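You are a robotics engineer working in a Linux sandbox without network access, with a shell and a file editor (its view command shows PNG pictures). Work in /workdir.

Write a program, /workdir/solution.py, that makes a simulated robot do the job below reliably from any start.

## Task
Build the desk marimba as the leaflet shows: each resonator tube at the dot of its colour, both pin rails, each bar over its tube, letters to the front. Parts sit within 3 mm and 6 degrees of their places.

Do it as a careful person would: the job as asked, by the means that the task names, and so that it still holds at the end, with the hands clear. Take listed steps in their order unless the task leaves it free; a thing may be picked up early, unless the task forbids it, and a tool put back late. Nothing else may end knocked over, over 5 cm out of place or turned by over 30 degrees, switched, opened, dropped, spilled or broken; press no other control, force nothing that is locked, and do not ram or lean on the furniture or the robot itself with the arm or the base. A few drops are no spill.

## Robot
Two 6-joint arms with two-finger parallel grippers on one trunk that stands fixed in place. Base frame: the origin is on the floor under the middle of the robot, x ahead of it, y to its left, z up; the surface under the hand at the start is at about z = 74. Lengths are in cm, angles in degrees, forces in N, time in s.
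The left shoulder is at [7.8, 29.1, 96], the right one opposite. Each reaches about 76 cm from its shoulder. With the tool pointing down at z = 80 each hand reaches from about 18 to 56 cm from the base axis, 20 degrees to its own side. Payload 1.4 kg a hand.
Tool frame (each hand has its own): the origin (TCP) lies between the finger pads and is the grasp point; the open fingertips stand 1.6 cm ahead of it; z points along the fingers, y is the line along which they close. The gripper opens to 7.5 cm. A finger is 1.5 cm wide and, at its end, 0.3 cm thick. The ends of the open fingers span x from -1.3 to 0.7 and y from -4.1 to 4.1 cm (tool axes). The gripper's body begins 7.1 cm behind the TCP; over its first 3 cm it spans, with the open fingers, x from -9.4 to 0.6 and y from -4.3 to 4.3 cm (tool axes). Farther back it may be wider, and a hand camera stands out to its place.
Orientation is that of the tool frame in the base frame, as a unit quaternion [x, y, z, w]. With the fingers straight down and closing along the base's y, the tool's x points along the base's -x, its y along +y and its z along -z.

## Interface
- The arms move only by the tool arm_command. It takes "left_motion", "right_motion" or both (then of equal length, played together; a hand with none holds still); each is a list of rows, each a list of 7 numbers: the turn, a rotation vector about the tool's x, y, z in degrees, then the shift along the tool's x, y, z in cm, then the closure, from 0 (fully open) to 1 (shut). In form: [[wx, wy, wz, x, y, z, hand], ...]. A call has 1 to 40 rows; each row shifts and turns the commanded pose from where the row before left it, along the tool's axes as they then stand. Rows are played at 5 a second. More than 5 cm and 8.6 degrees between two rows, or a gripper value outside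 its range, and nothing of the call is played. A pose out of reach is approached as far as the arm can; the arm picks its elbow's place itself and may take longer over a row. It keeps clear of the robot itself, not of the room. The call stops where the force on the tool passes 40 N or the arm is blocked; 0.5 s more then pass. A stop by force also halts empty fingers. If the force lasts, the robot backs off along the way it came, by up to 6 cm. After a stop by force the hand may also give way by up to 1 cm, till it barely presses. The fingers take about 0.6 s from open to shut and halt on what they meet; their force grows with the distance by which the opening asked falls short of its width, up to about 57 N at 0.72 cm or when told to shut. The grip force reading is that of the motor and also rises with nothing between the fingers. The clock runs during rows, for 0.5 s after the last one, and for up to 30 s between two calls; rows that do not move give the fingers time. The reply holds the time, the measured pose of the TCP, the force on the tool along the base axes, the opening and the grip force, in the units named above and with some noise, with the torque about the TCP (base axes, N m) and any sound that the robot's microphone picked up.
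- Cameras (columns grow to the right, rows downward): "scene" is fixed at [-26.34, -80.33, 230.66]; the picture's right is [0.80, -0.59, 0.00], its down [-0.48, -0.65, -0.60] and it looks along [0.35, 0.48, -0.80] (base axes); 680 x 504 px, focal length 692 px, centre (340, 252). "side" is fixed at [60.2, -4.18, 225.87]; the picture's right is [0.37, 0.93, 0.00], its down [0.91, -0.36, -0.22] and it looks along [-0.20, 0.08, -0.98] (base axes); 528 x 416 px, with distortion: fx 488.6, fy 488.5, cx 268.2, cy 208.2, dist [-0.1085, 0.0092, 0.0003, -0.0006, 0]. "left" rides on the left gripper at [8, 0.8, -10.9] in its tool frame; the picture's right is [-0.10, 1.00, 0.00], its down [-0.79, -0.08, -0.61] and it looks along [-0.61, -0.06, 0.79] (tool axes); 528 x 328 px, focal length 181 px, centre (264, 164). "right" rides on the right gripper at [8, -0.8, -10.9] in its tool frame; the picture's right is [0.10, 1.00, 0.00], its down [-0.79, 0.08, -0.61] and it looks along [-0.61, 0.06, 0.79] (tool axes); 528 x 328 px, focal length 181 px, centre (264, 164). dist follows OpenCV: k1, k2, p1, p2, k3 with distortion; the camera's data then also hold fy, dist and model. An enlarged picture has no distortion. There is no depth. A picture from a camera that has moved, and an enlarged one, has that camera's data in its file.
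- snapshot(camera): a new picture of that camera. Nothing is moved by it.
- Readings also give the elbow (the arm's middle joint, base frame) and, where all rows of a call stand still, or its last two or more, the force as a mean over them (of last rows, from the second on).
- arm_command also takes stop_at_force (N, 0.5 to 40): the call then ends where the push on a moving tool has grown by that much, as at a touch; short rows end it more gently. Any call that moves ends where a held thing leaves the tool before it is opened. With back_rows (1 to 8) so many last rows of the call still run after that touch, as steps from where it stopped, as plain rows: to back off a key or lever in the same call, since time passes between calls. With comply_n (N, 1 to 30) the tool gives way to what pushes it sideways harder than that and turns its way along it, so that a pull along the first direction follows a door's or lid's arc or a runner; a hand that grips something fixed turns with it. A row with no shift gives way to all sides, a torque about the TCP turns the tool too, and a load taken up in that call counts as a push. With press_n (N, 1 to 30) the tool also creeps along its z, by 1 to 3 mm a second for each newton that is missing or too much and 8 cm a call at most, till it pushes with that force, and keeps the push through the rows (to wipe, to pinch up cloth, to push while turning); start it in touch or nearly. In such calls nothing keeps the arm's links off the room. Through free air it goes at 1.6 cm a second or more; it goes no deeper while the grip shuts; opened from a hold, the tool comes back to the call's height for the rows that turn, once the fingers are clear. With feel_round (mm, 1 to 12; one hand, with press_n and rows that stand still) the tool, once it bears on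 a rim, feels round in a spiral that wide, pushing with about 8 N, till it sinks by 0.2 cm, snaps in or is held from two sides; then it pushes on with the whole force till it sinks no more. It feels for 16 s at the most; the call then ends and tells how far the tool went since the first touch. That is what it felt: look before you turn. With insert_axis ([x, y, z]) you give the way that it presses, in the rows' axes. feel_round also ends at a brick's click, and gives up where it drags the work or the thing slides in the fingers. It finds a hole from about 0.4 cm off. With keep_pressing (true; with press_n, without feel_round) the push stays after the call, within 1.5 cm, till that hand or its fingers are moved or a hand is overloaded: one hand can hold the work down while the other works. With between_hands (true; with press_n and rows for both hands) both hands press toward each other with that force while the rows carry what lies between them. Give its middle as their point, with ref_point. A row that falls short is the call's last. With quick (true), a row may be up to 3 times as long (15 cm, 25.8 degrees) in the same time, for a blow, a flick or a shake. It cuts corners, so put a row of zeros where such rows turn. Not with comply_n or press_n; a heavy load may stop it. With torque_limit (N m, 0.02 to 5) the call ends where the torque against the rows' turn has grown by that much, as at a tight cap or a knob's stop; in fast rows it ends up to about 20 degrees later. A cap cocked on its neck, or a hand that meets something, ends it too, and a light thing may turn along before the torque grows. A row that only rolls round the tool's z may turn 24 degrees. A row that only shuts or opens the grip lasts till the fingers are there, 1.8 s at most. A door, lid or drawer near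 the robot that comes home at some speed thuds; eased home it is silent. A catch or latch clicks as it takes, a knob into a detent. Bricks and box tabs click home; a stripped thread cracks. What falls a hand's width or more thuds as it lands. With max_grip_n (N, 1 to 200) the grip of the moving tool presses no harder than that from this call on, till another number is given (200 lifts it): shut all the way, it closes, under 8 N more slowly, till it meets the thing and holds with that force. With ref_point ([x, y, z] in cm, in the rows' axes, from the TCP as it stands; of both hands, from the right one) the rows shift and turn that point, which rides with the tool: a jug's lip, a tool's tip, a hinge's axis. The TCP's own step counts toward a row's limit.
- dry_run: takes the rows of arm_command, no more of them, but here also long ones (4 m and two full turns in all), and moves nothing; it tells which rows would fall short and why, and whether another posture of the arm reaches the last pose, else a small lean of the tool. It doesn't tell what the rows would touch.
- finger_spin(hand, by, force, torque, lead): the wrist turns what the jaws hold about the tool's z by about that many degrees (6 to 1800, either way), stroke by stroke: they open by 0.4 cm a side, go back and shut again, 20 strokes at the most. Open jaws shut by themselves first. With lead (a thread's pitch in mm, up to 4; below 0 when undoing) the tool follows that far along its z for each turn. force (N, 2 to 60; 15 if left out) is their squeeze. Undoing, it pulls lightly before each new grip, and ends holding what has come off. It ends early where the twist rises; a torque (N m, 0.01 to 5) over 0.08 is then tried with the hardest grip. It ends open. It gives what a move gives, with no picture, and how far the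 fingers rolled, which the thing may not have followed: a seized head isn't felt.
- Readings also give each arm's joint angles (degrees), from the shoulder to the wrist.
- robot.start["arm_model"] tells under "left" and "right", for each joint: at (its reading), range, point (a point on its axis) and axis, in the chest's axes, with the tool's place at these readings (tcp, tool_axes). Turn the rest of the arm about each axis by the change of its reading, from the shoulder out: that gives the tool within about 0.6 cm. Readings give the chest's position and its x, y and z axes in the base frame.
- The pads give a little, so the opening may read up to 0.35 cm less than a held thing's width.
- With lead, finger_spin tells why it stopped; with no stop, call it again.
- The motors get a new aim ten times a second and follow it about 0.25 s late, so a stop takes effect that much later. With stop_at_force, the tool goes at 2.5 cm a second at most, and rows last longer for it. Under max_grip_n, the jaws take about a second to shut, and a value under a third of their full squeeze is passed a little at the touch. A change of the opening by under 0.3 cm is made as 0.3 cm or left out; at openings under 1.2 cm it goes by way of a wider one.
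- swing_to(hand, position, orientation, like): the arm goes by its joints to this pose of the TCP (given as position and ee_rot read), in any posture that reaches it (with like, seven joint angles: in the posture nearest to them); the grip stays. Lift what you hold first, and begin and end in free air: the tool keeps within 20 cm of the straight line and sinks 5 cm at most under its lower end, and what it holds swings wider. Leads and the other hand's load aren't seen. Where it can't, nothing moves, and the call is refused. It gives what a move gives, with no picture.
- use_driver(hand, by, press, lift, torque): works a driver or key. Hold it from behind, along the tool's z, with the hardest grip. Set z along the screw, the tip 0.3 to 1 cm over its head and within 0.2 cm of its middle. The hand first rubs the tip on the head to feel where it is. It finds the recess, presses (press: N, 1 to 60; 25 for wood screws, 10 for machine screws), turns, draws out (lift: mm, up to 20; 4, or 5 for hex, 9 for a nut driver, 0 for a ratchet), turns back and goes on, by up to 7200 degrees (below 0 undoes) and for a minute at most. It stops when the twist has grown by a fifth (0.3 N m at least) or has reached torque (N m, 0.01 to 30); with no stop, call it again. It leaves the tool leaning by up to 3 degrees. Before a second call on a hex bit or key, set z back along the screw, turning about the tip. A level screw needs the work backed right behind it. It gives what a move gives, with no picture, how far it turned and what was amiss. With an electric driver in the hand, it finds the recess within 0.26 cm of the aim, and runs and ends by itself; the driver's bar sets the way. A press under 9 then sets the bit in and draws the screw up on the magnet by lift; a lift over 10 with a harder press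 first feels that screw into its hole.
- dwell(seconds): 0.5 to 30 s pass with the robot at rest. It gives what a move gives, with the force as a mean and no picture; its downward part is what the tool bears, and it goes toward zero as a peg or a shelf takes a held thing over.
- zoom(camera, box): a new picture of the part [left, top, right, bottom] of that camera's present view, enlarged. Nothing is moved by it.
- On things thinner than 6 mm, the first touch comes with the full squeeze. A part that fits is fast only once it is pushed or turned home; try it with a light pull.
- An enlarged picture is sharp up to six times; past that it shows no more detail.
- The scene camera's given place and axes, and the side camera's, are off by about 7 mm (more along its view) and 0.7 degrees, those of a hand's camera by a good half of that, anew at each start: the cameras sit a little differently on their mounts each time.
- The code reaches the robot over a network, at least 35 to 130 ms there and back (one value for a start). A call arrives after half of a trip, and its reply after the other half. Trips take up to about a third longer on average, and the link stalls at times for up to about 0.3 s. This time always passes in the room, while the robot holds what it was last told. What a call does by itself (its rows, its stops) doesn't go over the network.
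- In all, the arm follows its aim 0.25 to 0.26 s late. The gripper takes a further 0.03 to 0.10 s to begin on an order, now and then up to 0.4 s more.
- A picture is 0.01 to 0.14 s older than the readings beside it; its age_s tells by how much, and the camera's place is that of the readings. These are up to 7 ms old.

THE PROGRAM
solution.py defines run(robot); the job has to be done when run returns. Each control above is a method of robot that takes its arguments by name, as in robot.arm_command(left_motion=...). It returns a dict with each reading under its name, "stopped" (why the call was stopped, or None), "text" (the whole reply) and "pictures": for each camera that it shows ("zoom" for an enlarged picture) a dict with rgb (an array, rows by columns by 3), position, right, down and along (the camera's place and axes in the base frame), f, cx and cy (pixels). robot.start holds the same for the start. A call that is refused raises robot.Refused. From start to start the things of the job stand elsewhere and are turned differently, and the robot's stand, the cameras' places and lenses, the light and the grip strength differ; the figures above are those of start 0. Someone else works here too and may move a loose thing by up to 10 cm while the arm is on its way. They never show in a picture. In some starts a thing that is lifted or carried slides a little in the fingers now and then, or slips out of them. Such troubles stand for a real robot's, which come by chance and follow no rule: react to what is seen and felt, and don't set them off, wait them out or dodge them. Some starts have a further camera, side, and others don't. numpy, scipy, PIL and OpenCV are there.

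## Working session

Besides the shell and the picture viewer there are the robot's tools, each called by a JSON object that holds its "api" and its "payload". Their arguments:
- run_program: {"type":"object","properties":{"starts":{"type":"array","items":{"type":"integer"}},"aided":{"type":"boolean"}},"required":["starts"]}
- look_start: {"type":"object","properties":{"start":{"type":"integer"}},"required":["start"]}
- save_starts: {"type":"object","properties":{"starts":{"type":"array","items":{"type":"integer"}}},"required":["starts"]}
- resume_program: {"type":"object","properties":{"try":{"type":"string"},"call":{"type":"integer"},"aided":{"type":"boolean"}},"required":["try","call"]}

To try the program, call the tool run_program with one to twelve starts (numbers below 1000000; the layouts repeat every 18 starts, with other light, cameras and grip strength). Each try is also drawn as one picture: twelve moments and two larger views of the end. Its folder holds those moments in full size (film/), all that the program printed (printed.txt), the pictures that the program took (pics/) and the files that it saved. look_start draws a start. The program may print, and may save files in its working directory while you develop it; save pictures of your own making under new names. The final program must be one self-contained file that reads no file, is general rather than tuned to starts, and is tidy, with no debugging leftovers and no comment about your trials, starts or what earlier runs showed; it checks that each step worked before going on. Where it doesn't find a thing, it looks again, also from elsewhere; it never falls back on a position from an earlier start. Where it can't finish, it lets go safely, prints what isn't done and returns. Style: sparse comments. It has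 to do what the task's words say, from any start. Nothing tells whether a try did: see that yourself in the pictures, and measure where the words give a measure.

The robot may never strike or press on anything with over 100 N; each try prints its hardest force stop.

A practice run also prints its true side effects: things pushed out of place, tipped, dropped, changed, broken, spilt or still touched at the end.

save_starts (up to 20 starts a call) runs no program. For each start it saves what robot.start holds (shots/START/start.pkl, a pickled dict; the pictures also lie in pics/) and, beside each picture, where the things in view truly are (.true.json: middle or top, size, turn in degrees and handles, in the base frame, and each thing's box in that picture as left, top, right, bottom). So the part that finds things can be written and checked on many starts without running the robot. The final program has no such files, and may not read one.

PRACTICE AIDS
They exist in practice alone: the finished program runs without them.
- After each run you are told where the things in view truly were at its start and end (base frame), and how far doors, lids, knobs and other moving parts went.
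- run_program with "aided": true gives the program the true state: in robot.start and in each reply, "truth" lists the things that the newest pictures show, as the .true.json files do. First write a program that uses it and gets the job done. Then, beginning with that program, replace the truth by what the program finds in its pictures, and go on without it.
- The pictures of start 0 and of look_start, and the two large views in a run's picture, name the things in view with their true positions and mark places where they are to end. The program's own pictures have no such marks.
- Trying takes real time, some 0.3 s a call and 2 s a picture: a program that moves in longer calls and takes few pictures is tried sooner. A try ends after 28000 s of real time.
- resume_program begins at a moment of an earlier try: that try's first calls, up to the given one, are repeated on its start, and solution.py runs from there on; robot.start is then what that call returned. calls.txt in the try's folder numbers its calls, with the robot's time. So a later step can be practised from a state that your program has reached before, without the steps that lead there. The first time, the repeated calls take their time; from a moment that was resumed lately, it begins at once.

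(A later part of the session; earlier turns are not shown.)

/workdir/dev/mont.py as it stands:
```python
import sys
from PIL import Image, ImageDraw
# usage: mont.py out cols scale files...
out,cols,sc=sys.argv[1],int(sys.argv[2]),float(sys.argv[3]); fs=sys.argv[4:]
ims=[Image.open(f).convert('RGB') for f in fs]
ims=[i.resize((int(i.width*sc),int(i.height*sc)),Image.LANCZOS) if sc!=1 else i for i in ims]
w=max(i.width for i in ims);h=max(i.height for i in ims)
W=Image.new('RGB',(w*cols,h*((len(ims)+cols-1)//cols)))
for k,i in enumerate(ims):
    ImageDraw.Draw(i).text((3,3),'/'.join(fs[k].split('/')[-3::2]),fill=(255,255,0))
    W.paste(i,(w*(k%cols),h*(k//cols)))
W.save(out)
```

{"api": "run_program", "payload": {"starts": [6]}}

```text
start 6: the program ran to its end; ended at 53 s after 72 calls; force stops 0; side effects: none; picture: runs/003_start6/film.png
truly, at the start (base frame, cm): marimba frame middle [44.9, 4.6, 78.9], turned -112.0 degrees; resonator tube middle [23.4, 42.2, 77.7], turned -99.0 degrees; tone bar middle [42.4, -26.5, 74.7], turned -88.0 degrees; resonator tube middle [19.4, -24.8, 77.2], turned -99.0 degrees; tone bar middle [41.0, 34.1, 74.7], turned -89.0 degrees; resonator tube middle [22.7, 29.3, 76.8], turned -73.0 degrees; tone bar middle [40.7, 41.4, 74.7], turned -97.0 degrees; resonator tube middle [24.6, -39.0, 76.6], turned -92.0 degrees; tone bar middle [46.0, -39.5, 74.7], turned -104.0 degrees; resonator tube middle [24.0, 50.9, 76.3], turned -54.0 degrees; tone bar middle [37.9, -20.5, 74.7], turned -86.0 degrees; resonator tube middle [19.6, -19.1, 76.0], turned -104.0 degrees; tone bar middle [43.8, 52.0, 74.7], turned -96.0 degrees; resonator tube middle [17.8, 35.5, 75.7], turned -99.0 degrees; tone bar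 middle [40.8, 28.1, 74.7], turned -91.0 degrees; resonator tube middle [22.2, -33.0, 75.6], turned -86.0 degrees
truly, at the end (base frame, cm): marimba frame middle [44.9, 4.6, 78.9], turned -112.0 degrees; resonator tube middle [23.4, 42.2, 77.7], turned -99.0 degrees; tone bar middle [42.4, -26.5, 74.7], turned -88.0 degrees; resonator tube middle [19.4, -24.8, 77.2], turned -99.0 degrees; tone bar middle [41.0, 34.1, 74.7], turned -89.0 degrees; resonator tube middle [22.7, 29.3, 76.8], turned -73.0 degrees; tone bar middle [40.7, 41.4, 74.7], turned -97.0 degrees; resonator tube middle [24.6, -39.0, 76.6], turned -92.0 degrees; tone bar middle [46.0, -39.5, 74.7], turned -104.0 degrees; resonator tube middle [24.0, 50.9, 76.3], turned -54.0 degrees; tone bar middle [37.9, -20.5, 74.7], turned -86.0 degrees; resonator tube middle [19.6, -19.1, 76.0], turned -104.0 degrees; tone bar middle [43.8, 52.0, 74.7], turned -96.0 degrees; resonator tube middle [17.8, 35.5, 75.7], turned -99.0 degrees; tone bar middle [40.8, 28.1, 74.7], turned -91.0 degrees; resonator tube middle [22.2, -33.0, 75.6], turned -86.0 degrees
.5, 80.6, 90.6, 34.0] None [] 0.27
[ 0.   0.   0.   0.   0.  -0.2] 1 -> 45.6 [33.82, -8.37, 97.74] [-0.3 -0.6  0.1] [-0.8, -0.3, -1.4] [34.1, 25.9, 0.0, 73.1, 80.6, 90.6, 34.0] None [] 0.27
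[ 0.   0.   0.   0.   0.  -0.2] 1 -> 46.3 [33.84, -8.38, 97.96] [-0.2 -0.6  0.1] [-0.7, 0.7, -1.4] [34.1, 25.9, 0.0, 72.6, 81.0, 90.6, 34.0] None [] 0.3
[ 0.   0.   0.   0.   0.  -0.2] 1 -> 47.1 [33.93, -8.32, 98.34] [-0.1 -0.9  0.1] [-1.7, -0.2, -1.0] [34.1, 26.0, 0.0, 71.7, 81.7, 90.6, 34.0] None [] 0.27
[ 0.   0.   0.   0.   0.  -0.2] 1 -> 47.8 [33.86, -8.34, 98.51] [-0.1 -0.8  0.1] [-2.1, -1.0, -1.9] [34.1, 26.0, 0.0, 71.3, 82.2, 90.6, 34.0] None [] 0.47
[ 0.   0.   0.   0.   0.  -0.2] 1 -> 48.5 [33.83, -8.39, 98.62] [-0.2 -0.7  0.1] [-1.5, -0.8, -1.9] [34.1, 26.0, 0.0, 71.0, 82.5, 90.6, 34.0] None [] 0.27
[ 0.   0.   0.   0.   0.  -0.2] 1 -> 49.3 [33.87, -8.34, 98.91] [-0.1 -0.9  0.1] [-2.2, -1.0, -1.3] [34.1, 26.0, 0.0, 70.2, 83.1, 90.6, 34.0] None [] 0.28
[ 0.   0.   0.   0.   0.  -0.2] 1 -> 50.0 [33.78, -8.36, 99.18] [-0.1 -0.8  0.1] [-1.4, -0.6, -1.4] [34.2, 26.0, 0.0, 69.7, 83.6, 90.6, 34.0] None [] 0.33
[ 0.   0.   0.   0.   0.  -0.2] 1 -> 50.8 [33.8, -8.38, 99.41] [-0.1 -0.9  0.1] [-2.1, -0.3, -1.7] [34.1, 26.0, 0.0, 69.2, 84.2, 90.6, 34.0] None [] 0.29
[ 0.   0.   0.   0.   0.  -0.2] 1 -> 51.5 [33.88, -8.35, 99.72] [ 0.  -1.   0.1] [-2.6, -1.7, -1.5] [34.1, 26.1, 0.0, 68.3, 84.7, 90.6, 34.0] None [] 0.28
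[ 0.   0.   0.   0.   0.  -0.2] 1 -> 52.2 [33.8, -8.38, 99.79] [-0.1 -0.9  0.1] [-2.8, -1.5, -1.4] [34.1, 26.1, 0.0, 68.1, 85.1, 90.6, 34.0] None [] 0.3
[ 0.   0.   0.   0.   0.  -0.2] 1 -> 53.0 [33.82, -8.43, 100.0] [ 0.  -0.9  0.1] [-2.2, -1.7, -1.7] [34.0, 26.1, 0.0, 67.6, 85.5, 90.6, 34.0] None [] 0.46
0.278186559677124 taken ['stopped', 'text', 'taken', 'pictures']
0.2946913242340088 2.00 times; it has an f, cx and cy of its own {'position': array([ 25.57,  -9.2 , 110.77]), 'right': array([-0.0979,  0.9952, -0.002 ]), 'down': array([0.777 , 0.0777, 0.6248]), 'along': array([ 0.6219,  0.0597, -0.7808]), 'f': 362.7, 'cx': 264.0, 'cy': 164.0, 'age_s': 0.041} (328, 528, 3)
{'stopped': None, 'text': 'right hand would fall short: row 1 (row 1: joint 4 at its end (1 is at the shoulder); short by 28.1 cm and 0.0 degrees; no clear posture reaches the last pose from here)', 'right hand would fall short': 'row 1 (row 1: joint 4 at its end (1 is at the shoulder); short by 28.1 cm and 0.0 degrees; no clear posture reaches the last pose from here)', 'pictures': {}}
```

```bash
cd /workdir; cat runs/003*/printed.txt
```

```text
/workdir/runs/003_start6 3.13.15 (main, Aug  5 2026, 12:25:43) [GCC 15.3.0] 2 ['Refused', 'start']
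[0 0 0 0 0 0] 1 -> 0.8 [26.35, -7.87, 99.1] [-0.2 -0.6  0.5] [-1.1, 0.8, -0.4] [42.1, 12.9, 0.0, 87.5, 79.2, 90.5, 41.6] None [] 0.29
clock: 0.8
left_position: [30.05, 14.48, 102.91]
left_ee_rot: [0.004, 1.0, -0.008, 0.002]
left_ft_force: [0.6, 0.8, 1.2]
left_mean force: [-0.21, 0.57, -0.18]
left_wrist_torque: [-0.02, 0.02, 0.0]
left_finger_gap: 7.5
left_grasp_force: 0.1
left_joint angles: [28.3, 11.9, 0.0, 80.1, 87.3, 89.4, 27.9]
left_elbow: [12.5, 26.51, 121.8]
right_position: [26.35, -7.87, 99.1]
right_ee_rot: [-0.004, 1.0, -0.002, 0.005]
right_ft_force: [-1.1, 0.8, -0.4]
right_mean force: [-0.23, 0.13, 0.32]
right_wrist_torque: [-0.02, 0.02, 0.0]
right_finger_gap: 7.5
right_grasp_force: 0.0
right_joint angles: [42.1, 12.9, 0.0, 87.5, 79.2, 90.5, 41.6]
right_elbow: [11.89, -24.7, 121.71]
right joints allow a turn about the tool's z of: [70.0, -170.0]
chest position: [0.01, -0.01, 96.0]
chest axes: [[1.0, 0.0, 0.0], [0.0, 1.0, 0.0], [0.0, 0.0, 1.0]]
[0 0 0 0 0 0] 3 -> 1.9 [26.35, -7.87, 99.1] [-0.2 -0.6  0.5] [0.0, 0.8, 1.0] [42.1, 12.9, 0.0, 87.5, 79.2, 90.5, 41.6] None [] 0.42
[ 0  0  0 -8  0  0] 4 -> 3.2 [34.58, -7.64, 99.19] [ 0.3 -1.4 -0.3] [-2.1, -0.8, -1.5] [34.4, 27.9, 0.0, 66.7, 84.0, 90.6, 34.6] None [] 0.53
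[0 0 0 0 0 0] 3 -> 4.4 [34.43, -7.8, 99.24] [-0.1 -0.9  0. ] [-1.7, -2.5, -1.8] [34.3, 28.0, 0.0, 66.5, 84.7, 90.6, 34.3] None [] 0.43
[0 0 0 0 0 0] 3 -> 5.5 [34.43, -7.79, 99.24] [-0.1 -0.9  0. ] [-1.9, -1.1, -1.4] [34.3, 28.0, 0.0, 66.5, 84.7, 90.6, 34.3] None [] 0.38
[ 0.   0.   0.  -0.1  0.   0. ] 1 -> 6.3 [34.48, -7.76, 99.19] [-0.1 -0.9  0. ] [-3.0, -2.1, -1.3] [34.3, 28.2, 0.0, 66.3, 84.7, 90.6, 34.3] None [] 0.53
[ 0.   0.   0.  -0.1  0.   0. ] 1 -> 7.0 [34.62, -7.73, 99.22] [-0.1 -0.9  0. ] [-2.4, -0.5, -1.3] [34.2, 28.6, 0.0, 65.7, 85.0, 90.6, 34.2] None [] 0.29
[ 0.   0.   0.  -0.1  0.   0. ] 1 -> 7.8 [34.77, -7.7, 99.27] [ 0. -1.  0.] [-2.5, -1.1, -1.4] [34.2, 28.9, 0.0, 65.1, 85.2, 90.6, 34.1] None [] 0.27
[ 0.   0.   0.  -0.1  0.   0. ] 1 -> 8.5 [34.78, -7.73, 99.26] [ 0.  -0.9  0. ] [-2.0, -1.3, -0.4] [34.1, 29.0, 0.0, 65.0, 85.2, 90.6, 34.1] None [] 0.33
[ 0.   0.   0.  -0.1  0.   0. ] 1 -> 9.3 [34.89, -7.79, 99.22] [-0.1 -0.9  0. ] [-2.7, -2.2, -1.7] [34.0, 29.1, 0.0, 64.9, 85.2, 90.6, 33.9] None [] 0.26
[ 0.   0.   0.  -0.1  0.   0. ] 1 -> 10.0 [35.03, -7.75, 99.17] [ 0.  -1.   0.1] [-3.1, -1.3, -0.2] [33.9, 29.4, 0.0, 64.5, 85.3, 90.6, 33.8] None [] 0.27
[ 0.   0.   0.  -0.1  0.   0. ] 1 -> 10.8 [35.12, -7.73, 99.25] [ 0.  -1.   0.1] [-3.0, -1.2, -0.4] [33.8, 29.6, 0.0, 64.1, 85.5, 90.6, 33.8] None [] 0.26
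[ 0.   0.   0.  -0.1  0.   0. ] 1 -> 11.5 [35.17, -7.71, 99.24] [-0.1 -0.9  0.1] [-2.6, -1.8, -1.8] [33.8, 29.8, 0.0, 63.8, 85.6, 90.6, 33.7] None [] 0.45
[0.  0.  0.  0.1 0.  0. ] 1 -> 12.2 [35.16, -7.72, 99.3] [ 0.  -1.   0.1] [-0.1, 0.2, 1.0] [33.8, 29.8, 0.0, 63.6, 85.7, 90.6, 33.7] None [] 0.26
[0.  0.  0.  0.1 0.  0. ] 1 -> 13.0 [35.03, -7.7, 99.24] [-0.1 -0.8  0.2] [1.2, 0.7, 1.1] [34.0, 29.8, 0.0, 63.9, 85.7, 90.6, 33.7] None [] 0.27
[0.  0.  0.  0.1 0.  0. ] 1 -> 13.7 [34.95, -7.73, 99.14] [-0.3 -0.6  0.2] [2.7, 1.6, 1.1] [34.0, 29.8, 0.0, 64.2, 85.7, 90.6, 33.7] None [] 0.26
[0.  0.  0.  0.1 0.  0. ] 1 -> 14.4 [34.79, -7.81, 99.1] [-0.5 -0.3  0.3] [3.6, 1.7, 1.0] [34.1, 29.5, 0.0, 64.7, 85.7, 90.6, 33.7] None [] 0.27
[0.  0.  0.  0.1 0.  0. ] 1 -> 15.2 [34.66, -7.84, 99.09] [-0.5 -0.3  0.3] [3.8, 1.3, 2.0] [34.1, 29.4, 0.0, 64.9, 85.7, 90.6, 33.7] None [] 0.27
[0.  0.  0.  0.1 0.  0. ] 1 -> 15.9 [34.53, -7.88, 99.08] [-0.5 -0.2  0.3] [2.9, 2.1, 1.3] [34.2, 29.1, 0.0, 65.4, 85.6, 90.6, 33.8] None [] 0.27
[0.  0.  0.  0.1 0.  0. ] 1 -> 16.7 [34.38, -7.95, 99.03] [-0.6 -0.2  0.5] [3.5, 2.2, 1.6] [34.2, 28.7, 0.0, 66.1, 85.4, 90.6, 33.8] None [] 0.47
[0.  0.  0.  0.1 0.  0. ] 1 -> 17.4 [34.31, -7.92, 98.97] [-0.6 -0.2  0.5] [3.7, 2.0, 0.8] [34.3, 28.5, 0.0, 66.5, 85.1, 90.6, 33.8] None [] 0.26
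[0.  0.  0.  0.1 0.  0. ] 1 -> 18.1 [34.28, -7.89, 99.05] [-0.5 -0.3  0.6] [2.3, 1.6, 1.0] [34.4, 28.4, 0.0, 66.5, 85.1, 90.6, 33.8] None [] 0.26
[0.  0.  0.  0.1 0.  0. ] 1 -> 18.9 [34.15, -7.99, 99.04] [-0.5 -0.2  0.6] [3.8, 2.0, 2.3] [34.4, 28.1, 0.0, 67.0, 85.0, 90.6, 33.8] None [] 0.26
[0.  0.  0.  0.1 0.  0. ] 1 -> 19.6 [34.13, -7.97, 99.1] [-0.5 -0.3  0.6] [2.7, 1.6, 0.7] [34.4, 28.0, 0.0, 67.0, 85.0, 90.6, 33.8] None [] 0.27
[0.  0.  0.  0.1 0.  0. ] 1 -> 20.4 [34.03, -7.97, 99.07] [-0.5 -0.2  0.7] [2.6, 2.1, 1.1] [34.5, 27.9, 0.0, 67.2, 85.0, 90.6, 33.8] None [] 0.26
[0.  0.  0.  0.1 0.  0. ] 1 -> 21.1 [33.91, -7.99, 99.06] [-0.6 -0.2  0.8] [2.6, 1.9, 1.2] [34.6, 27.6, 0.0, 67.7, 84.9, 90.6, 33.8] None [] 0.27
[0.  0.  0.  0.1 0.  0. ] 1 -> 21.8 [33.76, -7.96, 99.12] [-0.5 -0.3  0.8] [2.8, 1.5, 1.0] [34.7, 27.3, 0.0, 68.0, 84.8, 90.6, 33.9] None [] 0.44
[0.  0.  0.  0.  0.1 0. ] 1 -> 22.6 [33.7, -7.88, 99.15] [-0.5 -0.3  0.8] [1.8, 1.4, 0.4] [34.9, 27.3, 0.0, 68.0, 84.8, 90.6, 34.1] None [] 0.27
[0.  0.  0.  0.  0.1 0. ] 1 -> 23.3 [33.69, -7.83, 99.11] [-0.5 -0.3  0.8] [-1.7, -1.8, -1.7] [35.0, 27.3, 0.0, 68.0, 84.8, 90.6, 34.2] None [] 0.27
[0.  0.  0.  0.  0.1 0. ] 1 -> 24.1 [33.69, -7.82, 99.11] [-0.5 -0.3  0.8] [-2.5, -2.2, -1.9] [35.0, 27.3, 0.0, 68.0, 84.8, 90.6, 34.2] None [] 0.27
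[0.  0.  0.  0.  0.1 0. ] 1 -> 24.8 [33.63, -7.7, 99.13] [-0.5 -0.3  0.8] [-1.4, -2.1, -0.9] [35.2, 27.4, 0.0, 67.9, 84.8, 90.6, 34.3] None [] 0.29
[0.  0.  0.  0.  0.1 0. ] 1 -> 25.6 [33.64, -7.56, 99.18] [-0.3 -0.5  0.8] [-2.1, -1.7, -1.8] [35.3, 27.4, 0.0, 67.7, 84.8, 90.6, 34.5] None [] 0.3
[0.  0.  0.  0.  0.1 0. ] 1 -> 26.4 [33.68, -7.34, 99.19] [-0.3 -0.6  0.9] [-1.9, -2.6, -1.3] [35.6, 27.6, 0.0, 67.2, 84.8, 90.6, 34.7] None [] 0.27
[0.  0.  0.  0.  0.1 0. ] 1 -> 27.1 [33.74, -7.24, 99.29] [-0.1 -0.8  0.8] [-2.1, -2.8, -0.5] [35.6, 27.8, 0.0, 66.9, 84.8, 90.6, 34.8] None [] 0.44
[0.  0.  0.  0.  0.1 0. ] 1 -> 27.9 [33.7, -7.07, 99.21] [-0.2 -0.7  0.9] [-3.2, -2.8, -2.0] [35.9, 27.9, 0.0, 66.7, 84.8, 90.6, 35.0] None [] 0.26
[ 0.   0.   0.   0.  -0.1  0. ] 1 -> 28.6 [33.72, -7.08, 99.2] [-0.2 -0.7  0.8] [-3.7, -2.3, -0.9] [35.8, 28.0, 0.0, 66.7, 84.8, 90.6, 35.0] None [] 0.26
[ 0.   0.   0.   0.  -0.1  0. ] 1 -> 29.3 [33.71, -7.22, 99.14] [-0.3 -0.6  0.7] [1.3, 1.1, 1.2] [35.7, 27.9, 0.0, 67.0, 84.8, 90.6, 35.0] None [] 0.26
[ 0.   0.   0.   0.  -0.1  0. ] 1 -> 30.1 [33.69, -7.27, 99.11] [-0.3 -0.5  0.6] [1.8, 0.8, 1.5] [35.6, 27.9, 0.0, 67.1, 84.8, 90.6, 35.0] None [] 0.26
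[ 0.   0.   0.   0.  -0.1  0. ] 1 -> 30.8 [33.7, -7.34, 99.1] [-0.3 -0.3  0.5] [-0.5, 0.4, -1.0] [35.5, 27.9, 0.0, 67.2, 84.8, 90.6, 35.0] None [] 0.27
[ 0.   0.   0.   0.  -0.1  0. ] 1 -> 31.6 [33.68, -7.54, 99.08] [-0.6 -0.3  0.3] [3.1, 2.7, 0.9] [35.3, 27.6, 0.0, 67.6, 84.8, 90.6, 35.0] None [] 0.27
[ 0.   0.   0.   0.  -0.1  0. ] 1 -> 32.3 [33.63, -7.68, 99.06] [-0.6 -0.2  0.2] [2.4, 2.0, 1.0] [35.1, 27.4, 0.0, 68.0, 84.7, 90.6, 34.9] None [] 0.45
[ 0.   0.   0.   0.  -0.1  0. ] 1 -> 33.0 [33.63, -7.69, 99.06] [-0.6 -0.2  0.2] [2.4, 2.2, 0.9] [35.1, 27.4, 0.0, 68.0, 84.7, 90.6, 34.9] None [] 0.26
[ 0.   0.   0.   0.  -0.1  0. ] 1 -> 33.8 [33.74, -7.86, 99.08] [-0.5 -0.2  0.1] [1.7, 1.3, 0.7] [34.8, 27.3, 0.0, 68.1, 84.7, 90.6, 34.8] None [] 0.26
[ 0.   0.   0.   0.  -0.1  0. ] 1 -> 34.5 [33.74, -7.86, 99.08] [-0.5 -0.2  0.1] [1.2, 1.4, 0.0] [34.8, 27.3, 0.0, 68.1, 84.7, 90.6, 34.7] None [] 0.25
[ 0.   0.   0.   0.  -0.1  0. ] 1 -> 35.2 [33.66, -8.09, 99.1] [-0.6 -0.2  0.1] [2.2, 1.6, 0.4] [34.6, 26.9, 0.0, 68.7, 84.6, 90.6, 34.6] None [] 0.27
[ 0.   0.   0.   0.  -0.1  0. ] 1 -> 36.0 [33.68, -8.13, 99.08] [-0.5 -0.2  0.1] [3.0, 2.6, 0.7] [34.5, 26.8, 0.0, 68.9, 84.5, 90.6, 34.5] None [] 0.26
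[ 0.   0.   0.   0.  -0.1  0. ] 1 -> 36.7 [33.67, -8.19, 99.08] [-0.5 -0.2  0.1] [1.3, 1.8, -0.3] [34.5, 26.8, 0.0, 68.9, 84.5, 90.6, 34.4] None [] 0.26
[ 0.   0.   0.   0.  -0.1  0. ] 1 -> 37.5 [33.66, -8.33, 99.03] [-0.6 -0.2  0. ] [2.5, 2.4, 1.4] [34.3, 26.5, 0.0, 69.3, 84.3, 90.6, 34.3] None [] 0.44
[ 0.   0.   0.   0.  -0.1  0. ] 1 -> 38.2 [33.68, -8.38, 99.0] [-0.6 -0.2  0. ] [2.8, 2.6, 1.1] [34.2, 26.5, 0.0, 69.5, 84.2, 90.6, 34.2] None [] 0.26
[0.  0.  0.  0.  0.  0.2] 1 -> 38.9 [33.62, -8.48, 98.86] [-0.6 -0.2  0.1] [2.7, 2.9, 1.3] [34.2, 26.2, 0.0, 70.3, 83.7, 90.6, 34.1] None [] 0.26
[0.  0.  0.  0.  0.  0.2] 1 -> 39.7 [33.7, -8.43, 98.73] [-0.5 -0.3  0. ] [1.4, 1.1, 1.6] [34.2, 26.2, 0.0, 70.5, 83.3, 90.6, 34.1] None [] 0.27
[0.  0.  0.  0.  0.  0.2] 1 -> 40.4 [33.62, -8.46, 98.5] [-0.6 -0.2  0.1] [3.1, 2.3, 0.7] [34.2, 26.1, 0.0, 71.2, 82.9, 90.6, 34.1] None [] 0.28
[0.  0.  0.  0.  0.  0.2] 1 -> 41.1 [33.68, -8.44, 98.41] [-0.5 -0.2  0. ] [1.9, 1.1, 0.7] [34.2, 26.1, 0.0, 71.4, 82.6, 90.6, 34.1] None [] 0.27
[0.  0.  0.  0.  0.  0.2] 1 -> 41.9 [33.7, -8.41, 98.18] [-0.5 -0.2  0.1] [2.5, 2.2, 1.3] [34.2, 26.1, 0.0, 71.9, 82.0, 90.6, 34.1] None [] 0.28
[0.  0.  0.  0.  0.  0.2] 1 -> 42.6 [33.73, -8.47, 97.95] [-0.5 -0.2  0. ] [2.2, 2.8, 1.0] [34.1, 26.1, 0.0, 72.5, 81.5, 90.6, 34.0] None [] 0.46
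[0.  0.  0.  0.  0.  0.2] 1 -> 43.4 [33.66, -8.46, 97.77] [-0.5 -0.2  0.1] [0.8, 1.9, 1.0] [34.2, 25.9, 0.0, 73.1, 81.1, 90.6, 34.0] None [] 0.29
[0.  0.  0.  0.  0.  0.2] 1 -> 44.1 [33.71, -8.46, 97.56] [-0.5 -0.3  0.1] [2.8, 2.0, 0.7] [34.1, 25.9, 0.0, 73.6, 80.6, 90.6, 34.0] None [] 0.28
[ 0.   0.   0.   0.   0.  -0.2] 1 -> 44.9 [33.71, -8.4, 97.6] [-0.5 -0.3  0.1] [-0.7, 0.1, -0.2] [34.2, 25.9, 0.0, 73.5, 80.6, 90.6, 34.0] None [] 0.27
[ 0.   0.   0.   0.   0.  -0.2] 1 -> 45.6 [33.82, -8.37, 97.74] [-0.3 -0.6  0.1] [-0.8, -0.3, -1.4] [34.1, 25.9, 0.0, 73.1, 80.6, 90.6, 34.0] None [] 0.27
[ 0.   0.   0.   0.   0.  -0.2] 1 -> 46.3 [33.84, -8.38, 97.96] [-0.2 -0.6  0.1] [-0.7, 0.7, -1.4] [34.1, 25.9, 0.0, 72.6, 81.0, 90.6, 34.0] None [] 0.3
[ 0.   0.   0.   0.   0.  -0.2] 1 -> 47.1 [33.93, -8.32, 98.34] [-0.1 -0.9  0.1] [-1.7, -0.2, -1.0] [34.1, 26.0, 0.0, 71.7, 81.7, 90.6, 34.0] None [] 0.27
[ 0.   0.   0.   0.   0.  -0.2] 1 -> 47.8 [33.86, -8.34, 98.51] [-0.1 -0.8  0.1] [-2.1, -1.0, -1.9] [34.1, 26.0, 0.0, 71.3, 82.2, 90.6, 34.0] None [] 0.47
[ 0.   0.   0.   0.   0.  -0.2] 1 -> 48.5 [33.83, -8.39, 98.62] [-0.2 -0.7  0.1] [-1.5, -0.8, -1.9] [34.1, 26.0, 0.0, 71.0, 82.5, 90.6, 34.0] None [] 0.27
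[ 0.   0.   0.   0.   0.  -0.2] 1 -> 49.3 [33.87, -8.34, 98.91] [-0.1 -0.9  0.1] [-2.2, -1.0, -1.3] [34.1, 26.0, 0.0, 70.2, 83.1, 90.6, 34.0] None [] 0.28
[ 0.   0.   0.   0.   0.  -0.2] 1 -> 50.0 [33.78, -8.36, 99.18] [-0.1 -0.8  0.1] [-1.4, -0.6, -1.4] [34.2, 26.0, 0.0, 69.7, 83.6, 90.6, 34.0] None [] 0.33
[ 0.   0.   0.   0.   0.  -0.2] 1 -> 50.8 [33.8, -8.38, 99.41] [-0.1 -0.9  0.1] [-2.1, -0.3, -1.7] [34.1, 26.0, 0.0, 69.2, 84.2, 90.6, 34.0] None [] 0.29
[ 0.   0.   0.   0.   0.  -0.2] 1 -> 51.5 [33.88, -8.35, 99.72] [ 0.  -1.   0.1] [-2.6, -1.7, -1.5] [34.1, 26.1, 0.0, 68.3, 84.7, 90.6, 34.0] None [] 0.28
[ 0.   0.   0.   0.   0.  -0.2] 1 -> 52.2 [33.8, -8.38, 99.79] [-0.1 -0.9  0.1] [-2.8, -1.5, -1.4] [34.1, 26.1, 0.0, 68.1, 85.1, 90.6, 34.0] None [] 0.3
[ 0.   0.   0.   0.   0.  -0.2] 1 -> 53.0 [33.82, -8.43, 100.0] [ 0.  -0.9  0.1] [-2.2, -1.7, -1.7] [34.0, 26.1, 0.0, 67.6, 85.5, 90.6, 34.0] None [] 0.46
0.278186559677124 taken ['stopped', 'text', 'taken', 'pictures']
0.2946913242340088 2.00 times; it has an f, cx and cy of its own {'position': array([ 25.57,  -9.2 , 110.77]), 'right': array([-0.0979,  0.9952, -0.002 ]), 'down': array([0.777 , 0.0777, 0.6248]), 'along': array([ 0.6219,  0.0597, -0.7808]), 'f': 362.7, 'cx': 264.0, 'cy': 164.0, 'age_s': 0.041} (328, 528, 3)
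{'stopped': None, 'text': 'right hand would fall short: row 1 (row 1: joint 4 at its end (1 is at the shoulder); short by 28.1 cm and 0.0 degrees; no clear posture reaches the last pose from here)', 'right hand would fall short': 'row 1 (row 1: joint 4 at its end (1 is at the shoulder); short by 28.1 cm and 0.0 degrees; no clear posture reaches the last pose from here)', 'pictures': {}}
```

```bash
cd /workdir; cat > dev/base0.py <<'E'
import numpy as np, time, pickle, cv2
from scipy.spatial.transform import Rotation as Ro
LOG=open('log.txt','w')
def log(*a):
    print(*a,file=LOG,flush=True)
R0=np.diag([-1.,1,-1])
def orient(yaw,tilt=0,roll=0):
    return Ro.from_euler('ZYX',[yaw,-tilt,roll],degrees=True).as_matrix()@R0
class Rec:
    def __init__(s,robot):
        s.r=robot; s.n=0; s.start=robot.start; s.Refused=robot.Refused; s.last=robot.start; s.rec=[]
    def __getattr__(s,name):
        def f(**k):
            r=getattr(s.r,name)(**k); s.n+=1
            if 'left_position' in r: s.last=r
            s.rec.append((s.n,name,{a:b for a,b in s.last.items() if a not in('pictures','text')}))
            return r
        return f
    def save(s): pickle.dump(s.rec,open('rec.pkl','wb'))
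def pose(rb,h):
    return np.array(rb.last[h+'_position']),Ro.from_quat(rb.last[h+'_ee_rot']).as_matrix()
def go(rb,h,p,R,g=0,settle=2,**k):
    p0,Ra=pose(rb,h); p=np.array(p,float)
    w=Ro.from_matrix(Ra.T@R).as_rotvec(degrees=True)
    n=int(max(1,np.ceil(np.linalg.norm(p-p0)/3),np.ceil(np.linalg.norm(w)/7)))
    rows=[];Rc=Ra
    for i in range(n):
        rows.append([*(w/n),*(Rc.T@(p-p0)/n),g]); Rc=Rc@Ro.from_rotvec(w/n,degrees=True).as_matrix()
    rows+=[[0]*6+[g]]*settle
    r=rb.arm_command(**{h+'_motion':[[float(x) for x in a] for a in rows]},**k)
    p1,R1=pose(rb,h)
    log(rb.n,h,'to',p.round(2),'err',(p1-p).round(2),Ro.from_matrix(R1@R.T).as_rotvec(degrees=True).round(1),r[h+'_joint angles'],r['stopped'])
    return r
E
cat dev/base0.py - > solution.py <<'E'
def run(robot):
    rb=Rec(robot)
    def shots(h,more=False):
        rb.snapshot(camera=h)
        rb.zoom(camera=h,box=[132,0,396,164])
        if more:
            rb.zoom(camera=h,box=[0,0,264,164]);rb.zoom(camera=h,box=[264,0,528,164])
    go(rb,'left',[25,50,99],orient(0))
    for p,yaw,t in [([44,-4,96],0,0),([43,4,92],0,5),([47,6,90],0,15),([46,8,88],0,25),([42,6,92],45,10),([41,4,88],90,0),([41,12,90],90,20),([36,0,90],-30,15),([30,0,90],0,0),([30,-4,84],0,10),([26,0,86],90,0),([26,-2,80],90,25)]:
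        go(rb,'right',p,orient(yaw,t)); go(rb,'right',p,orient(yaw,t)); shots('right',True)
    go(rb,'right',[30,-10,95],orient(0,0))
    for p,yaw,t in [([45,-20,90],0,0),([45,-18,84],0,0),([43,-14,84],90,0),([30,-25,90],0,0),([36,-25,97],0,0)]:
        go(rb,'right',p,orient(yaw,t)); go(rb,'right',p,orient(yaw,t)); shots('right',True)
    go(rb,'right',[45,-50,95],orient(0,0))
    for g in (0,.55,.84,1):
        go(rb,'right',[45,-50,82],orient(0,0),g,5); rb.snapshot(camera='right'); rb.zoom(camera='right',box=[132,100,396,264])
    go(rb,'right',[25,-50,99],orient(0))
    for p,yaw,t in [([44,22,96],0,0),([45,12,92],0,5),([47,20,89],0,15),([46,8,88],0,25),([42,12,92],-45,10),([41,18,88],-90,0),([41,6,90],-90,20),([38,20,90],30,15),([30,20,90],0,0),([45,45,92],0,0),([32,45,95],0,0)]:
        go(rb,'left',p,orient(yaw,t)); go(rb,'left',p,orient(yaw,t)); shots('left',True)
    go(rb,'left',[25,50,99],orient(0))
    rb.snapshot(camera='scene');rb.snapshot(camera='side')
    rb.save()
E
```

```text
(no output)
```

{"api": "run_program", "payload": {"starts": [4]}}

```text
start 4: the program ran to its end; ended at 123 s after 187 calls; force stops 0; side effects: none; picture: runs/004_start4/film.png
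truly, at the start (base frame, cm): marimba frame middle [42.2, 9.0, 78.9], turned -82.0 degrees; resonator tube middle [22.9, 45.8, 77.7], turned -59.0 degrees; tone bar middle [43.2, -22.4, 74.7], turned -90.0 degrees; resonator tube middle [29.2, -20.8, 77.2], turned -97.0 degrees; tone bar middle [37.7, 39.2, 74.7], turned -86.0 degrees; resonator tube middle [18.1, 35.3, 76.8], turned -88.0 degrees; tone bar middle [41.2, 46.9, 74.7], turned -92.0 degrees; resonator tube middle [24.4, -35.5, 76.6], turned -111.0 degrees; tone bar middle [41.1, -36.2, 74.7], turned -117.0 degrees; resonator tube middle [22.8, 54.7, 76.3], turned -76.0 degrees; tone bar middle [45.0, -15.1, 74.7], turned -89.0 degrees; resonator tube middle [23.1, -14.8, 76.0], turned -99.0 degrees; tone bar middle [40.1, 55.9, 74.7], turned -97.0 degrees; resonator tube middle [23.9, 39.4, 75.7], turned -91.0 degrees; tone bar middle [35.3, 32.3, 74.7], turned -90.0 degrees; resonator tube middle [21.8, -28.5, 75.6], turned -102.0 degrees
truly, at the end (base frame, cm): marimba frame middle [42.2, 9.0, 78.9], turned -82.0 degrees; resonator tube middle [22.9, 45.8, 77.7], turned -59.0 degrees; tone bar middle [43.2, -22.4, 74.7], turned -90.0 degrees; resonator tube middle [29.2, -20.8, 77.2], turned -97.0 degrees; tone bar middle [37.7, 39.2, 74.7], turned -86.0 degrees; resonator tube middle [18.1, 35.3, 76.8], turned -88.0 degrees; tone bar middle [41.2, 46.9, 74.7], turned -92.0 degrees; resonator tube middle [24.4, -35.5, 76.6], turned -111.0 degrees; tone bar middle [41.1, -36.2, 74.7], turned -117.0 degrees; resonator tube middle [22.8, 54.7, 76.3], turned -76.0 degrees; tone bar middle [45.0, -15.1, 74.7], turned -89.0 degrees; resonator tube middle [23.1, -14.8, 76.0], turned -99.0 degrees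; tone bar middle [40.1, 55.9, 74.7], turned -97.0 degrees; resonator tube middle [23.9, 39.4, 75.7], turned -91.0 degrees; tone bar middle [35.3, 32.3, 74.7], turned -90.0 degrees; resonator tube middle [21.8, -28.5, 75.6], turned -102.0 degrees
```

```bash
cd /workdir; cat runs/004*/log.txt | head -30; P=runs/004_start4/pics; python3 dev/mont.py /tmp/a.png 3 1 $(ls $P/*right.png | sed -n 2,13p)
```

```text
1 left to [25. 50. 99.] err [-0.05 -0.15  0.09] [0.3 0.3 0.3] [-40.2, 7.6, 0.0, 94.1, 78.3, 90.5, -39.8] None
2 right to [44. -4. 96.] err [-2.53 -5.07  0.49] [ 0.6 -0.7  0.6] [27.7, 43.0, 0.0, 48.7, 87.4, 89.8, 27.1] None
3 right to [44. -4. 96.] err [-2.48 -4.78  0.36] [ 0.5 -0.5  0.6] [28.0, 43.9, 0.0, 47.5, 87.9, 89.8, 27.4] None
8 right to [43.  4. 92.] err [-1.4  -8.71  2.86] [0.7 3.4 0.6] [32.4, 49.5, 0.0, 40.7, 88.0, 90.2, 31.8] None
9 right to [43.  4. 92.] err [-1.28 -7.75  2.55] [0.8 2.8 0.4] [33.4, 51.0, 0.0, 38.8, 88.0, 90.6, 33.1] None
14 right to [47.  6. 90.] err [-3.57 -6.43  3.05] [0.8 7.9 0.3] [36.4, 59.1, 0.0, 26.5, 88.2, 93.5, 36.0] None
15 right to [47.  6. 90.] err [-3.14 -5.81  2.49] [0.5 6.9 0.3] [37.0, 62.1, 0.0, 21.7, 89.3, 94.4, 36.5] None
20 right to [46.  8. 88.] err [-0.02 -0.13 -0.27] [-0.3  0.2 -0.2] [45.7, 65.5, 0.0, 27.4, 69.5, 107.8, 43.1] None
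21 right to [46.  8. 88.] err [ 0.15 -0.05 -0.14] [-0.1 -0.1 -0.2] [45.7, 65.8, 0.0, 26.6, 69.7, 107.8, 43.1] None
26 right to [42.  6. 92.] err [ 1.94  0.89 -2.24] [  2.8  -7.2 -20.2] [45.1, 67.0, 0.0, 18.9, 78.2, 97.7, 19.1] None
27 right to [42.  6. 92.] err [ 1.58  0.63 -2.14] [  2.3  -6.4 -17.7] [45.0, 66.2, 0.0, 20.2, 78.4, 96.7, 16.6] None
32 right to [41.  4. 88.] err [2.   2.   1.58] [ 11.6  -9.1 -53.1] [45.1, 66.0, 0.0, 21.0, 79.6, 94.8, 7.8] None
33 right to [41.  4. 88.] err [1.58 1.5  1.55] [ 10.   -7.7 -43. ] [45.3, 67.1, 0.0, 18.9, 82.1, 93.0, -1.9] None
38 right to [41. 12. 90.] err [ 0.7  -3.36 -0.17] [ -4.3  -0.3 -22. ] [47.5, 67.7, 0.0, 17.2, 79.9, 85.6, -20.1] None
39 right to [41. 12. 90.] err [ 0.2  -2.16 -0.25] [ -2.5  -0.2 -13.6] [48.2, 68.1, 0.0, 16.6, 79.5, 82.2, -27.2] None
44 right to [36.  0. 90.] err [-0.05  0.19 -0.21] [0.6 1.  1.8] [44.9, 34.8, 0.0, 76.4, 64.6, 103.3, 72.5] None
45 right to [36.  0. 90.] err [ 0.05 -0.05 -0.13] [-0.4  0.1 -0.3] [45.1, 34.7, 0.0, 76.4, 65.3, 104.7, 74.8] None
50 right to [30.  0. 90.] err [ 0.28 -0.31  0.22] [-0.2 -0.9 -1. ] [46.3, 32.4, 0.0, 80.4, 66.7, 90.8, 47.3] None
51 right to [30.  0. 90.] err [-0.04 -0.03  0.16] [-0.1  0.   0.1] [46.6, 33.0, 0.0, 79.7, 67.3, 90.1, 46.5] None
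56 right to [30. -4. 84.] err [-0.6   0.12 -0.28] [0.1 1.2 0.4] [46.0, 25.0, 0.0, 106.5, 42.3, 96.2, 45.4] None
57 right to [30. -4. 84.] err [0.14 0.12 0.01] [ 0.   0.  -0.1] [45.6, 25.0, 0.0, 105.7, 42.2, 97.1, 45.2] None
62 right to [26.  0. 86.] err [ 0.33 -0.04  0.18] [ 0.2 -1.3 -0.4] [59.8, 31.5, 0.0, 91.4, 56.3, 91.1, -29.8] None
63 right to [26.  0. 86.] err [ 0.01 -0.09 -0.05] [-0.1 -0.1  0.2] [59.8, 31.9, 0.0, 91.4, 56.7, 90.2, -30.3] None
68 right to [26. -2. 80.] err [-0.26 -0.32 -0.15] [-1.   1.  -0.2] [51.2, 19.8, 0.0, 126.2, 15.2, 74.6, -35.8] None
69 right to [26. -2. 80.] err [-0.19  0.01 -0.01] [0.1 0.1 0.3] [51.5, 19.4, 0.0, 126.9, 13.7, 74.5, -36.0] None
74 right to [ 30. -10.  95.] err [0.01 0.25 0.18] [ 1.5 -0.5  1.3] [35.2, 16.0, 0.0, 92.7, 70.1, 89.0, 34.0] None
75 right to [ 45. -20.  90.] err [-0.08 -0.23  0.01] [-0.1 -0.3 -1.3] [12.7, 40.4, 0.0, 67.9, 71.4, 90.2, 14.0] None
76 right to [ 45. -20.  90.] err [0.07 0.02 0.08] [-0.2 -0.2 -0.3] [13.0, 41.2, 0.0, 66.5, 72.2, 90.2, 13.3] None
81 right to [ 45. -18.  84.] err [-0.26 -0.21  0.09] [-0.3  0.8  1.3] [15.4, 45.2, 0.0, 73.6, 62.1, 90.1, 14.2] None
82 right to [ 45. -18.  84.] err [ 0.02 -0.06 -0.21] [-0.1  0.  -0.1] [15.4, 45.2, 0.0, 74.2, 60.6, 90.1, 15.5] None
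```

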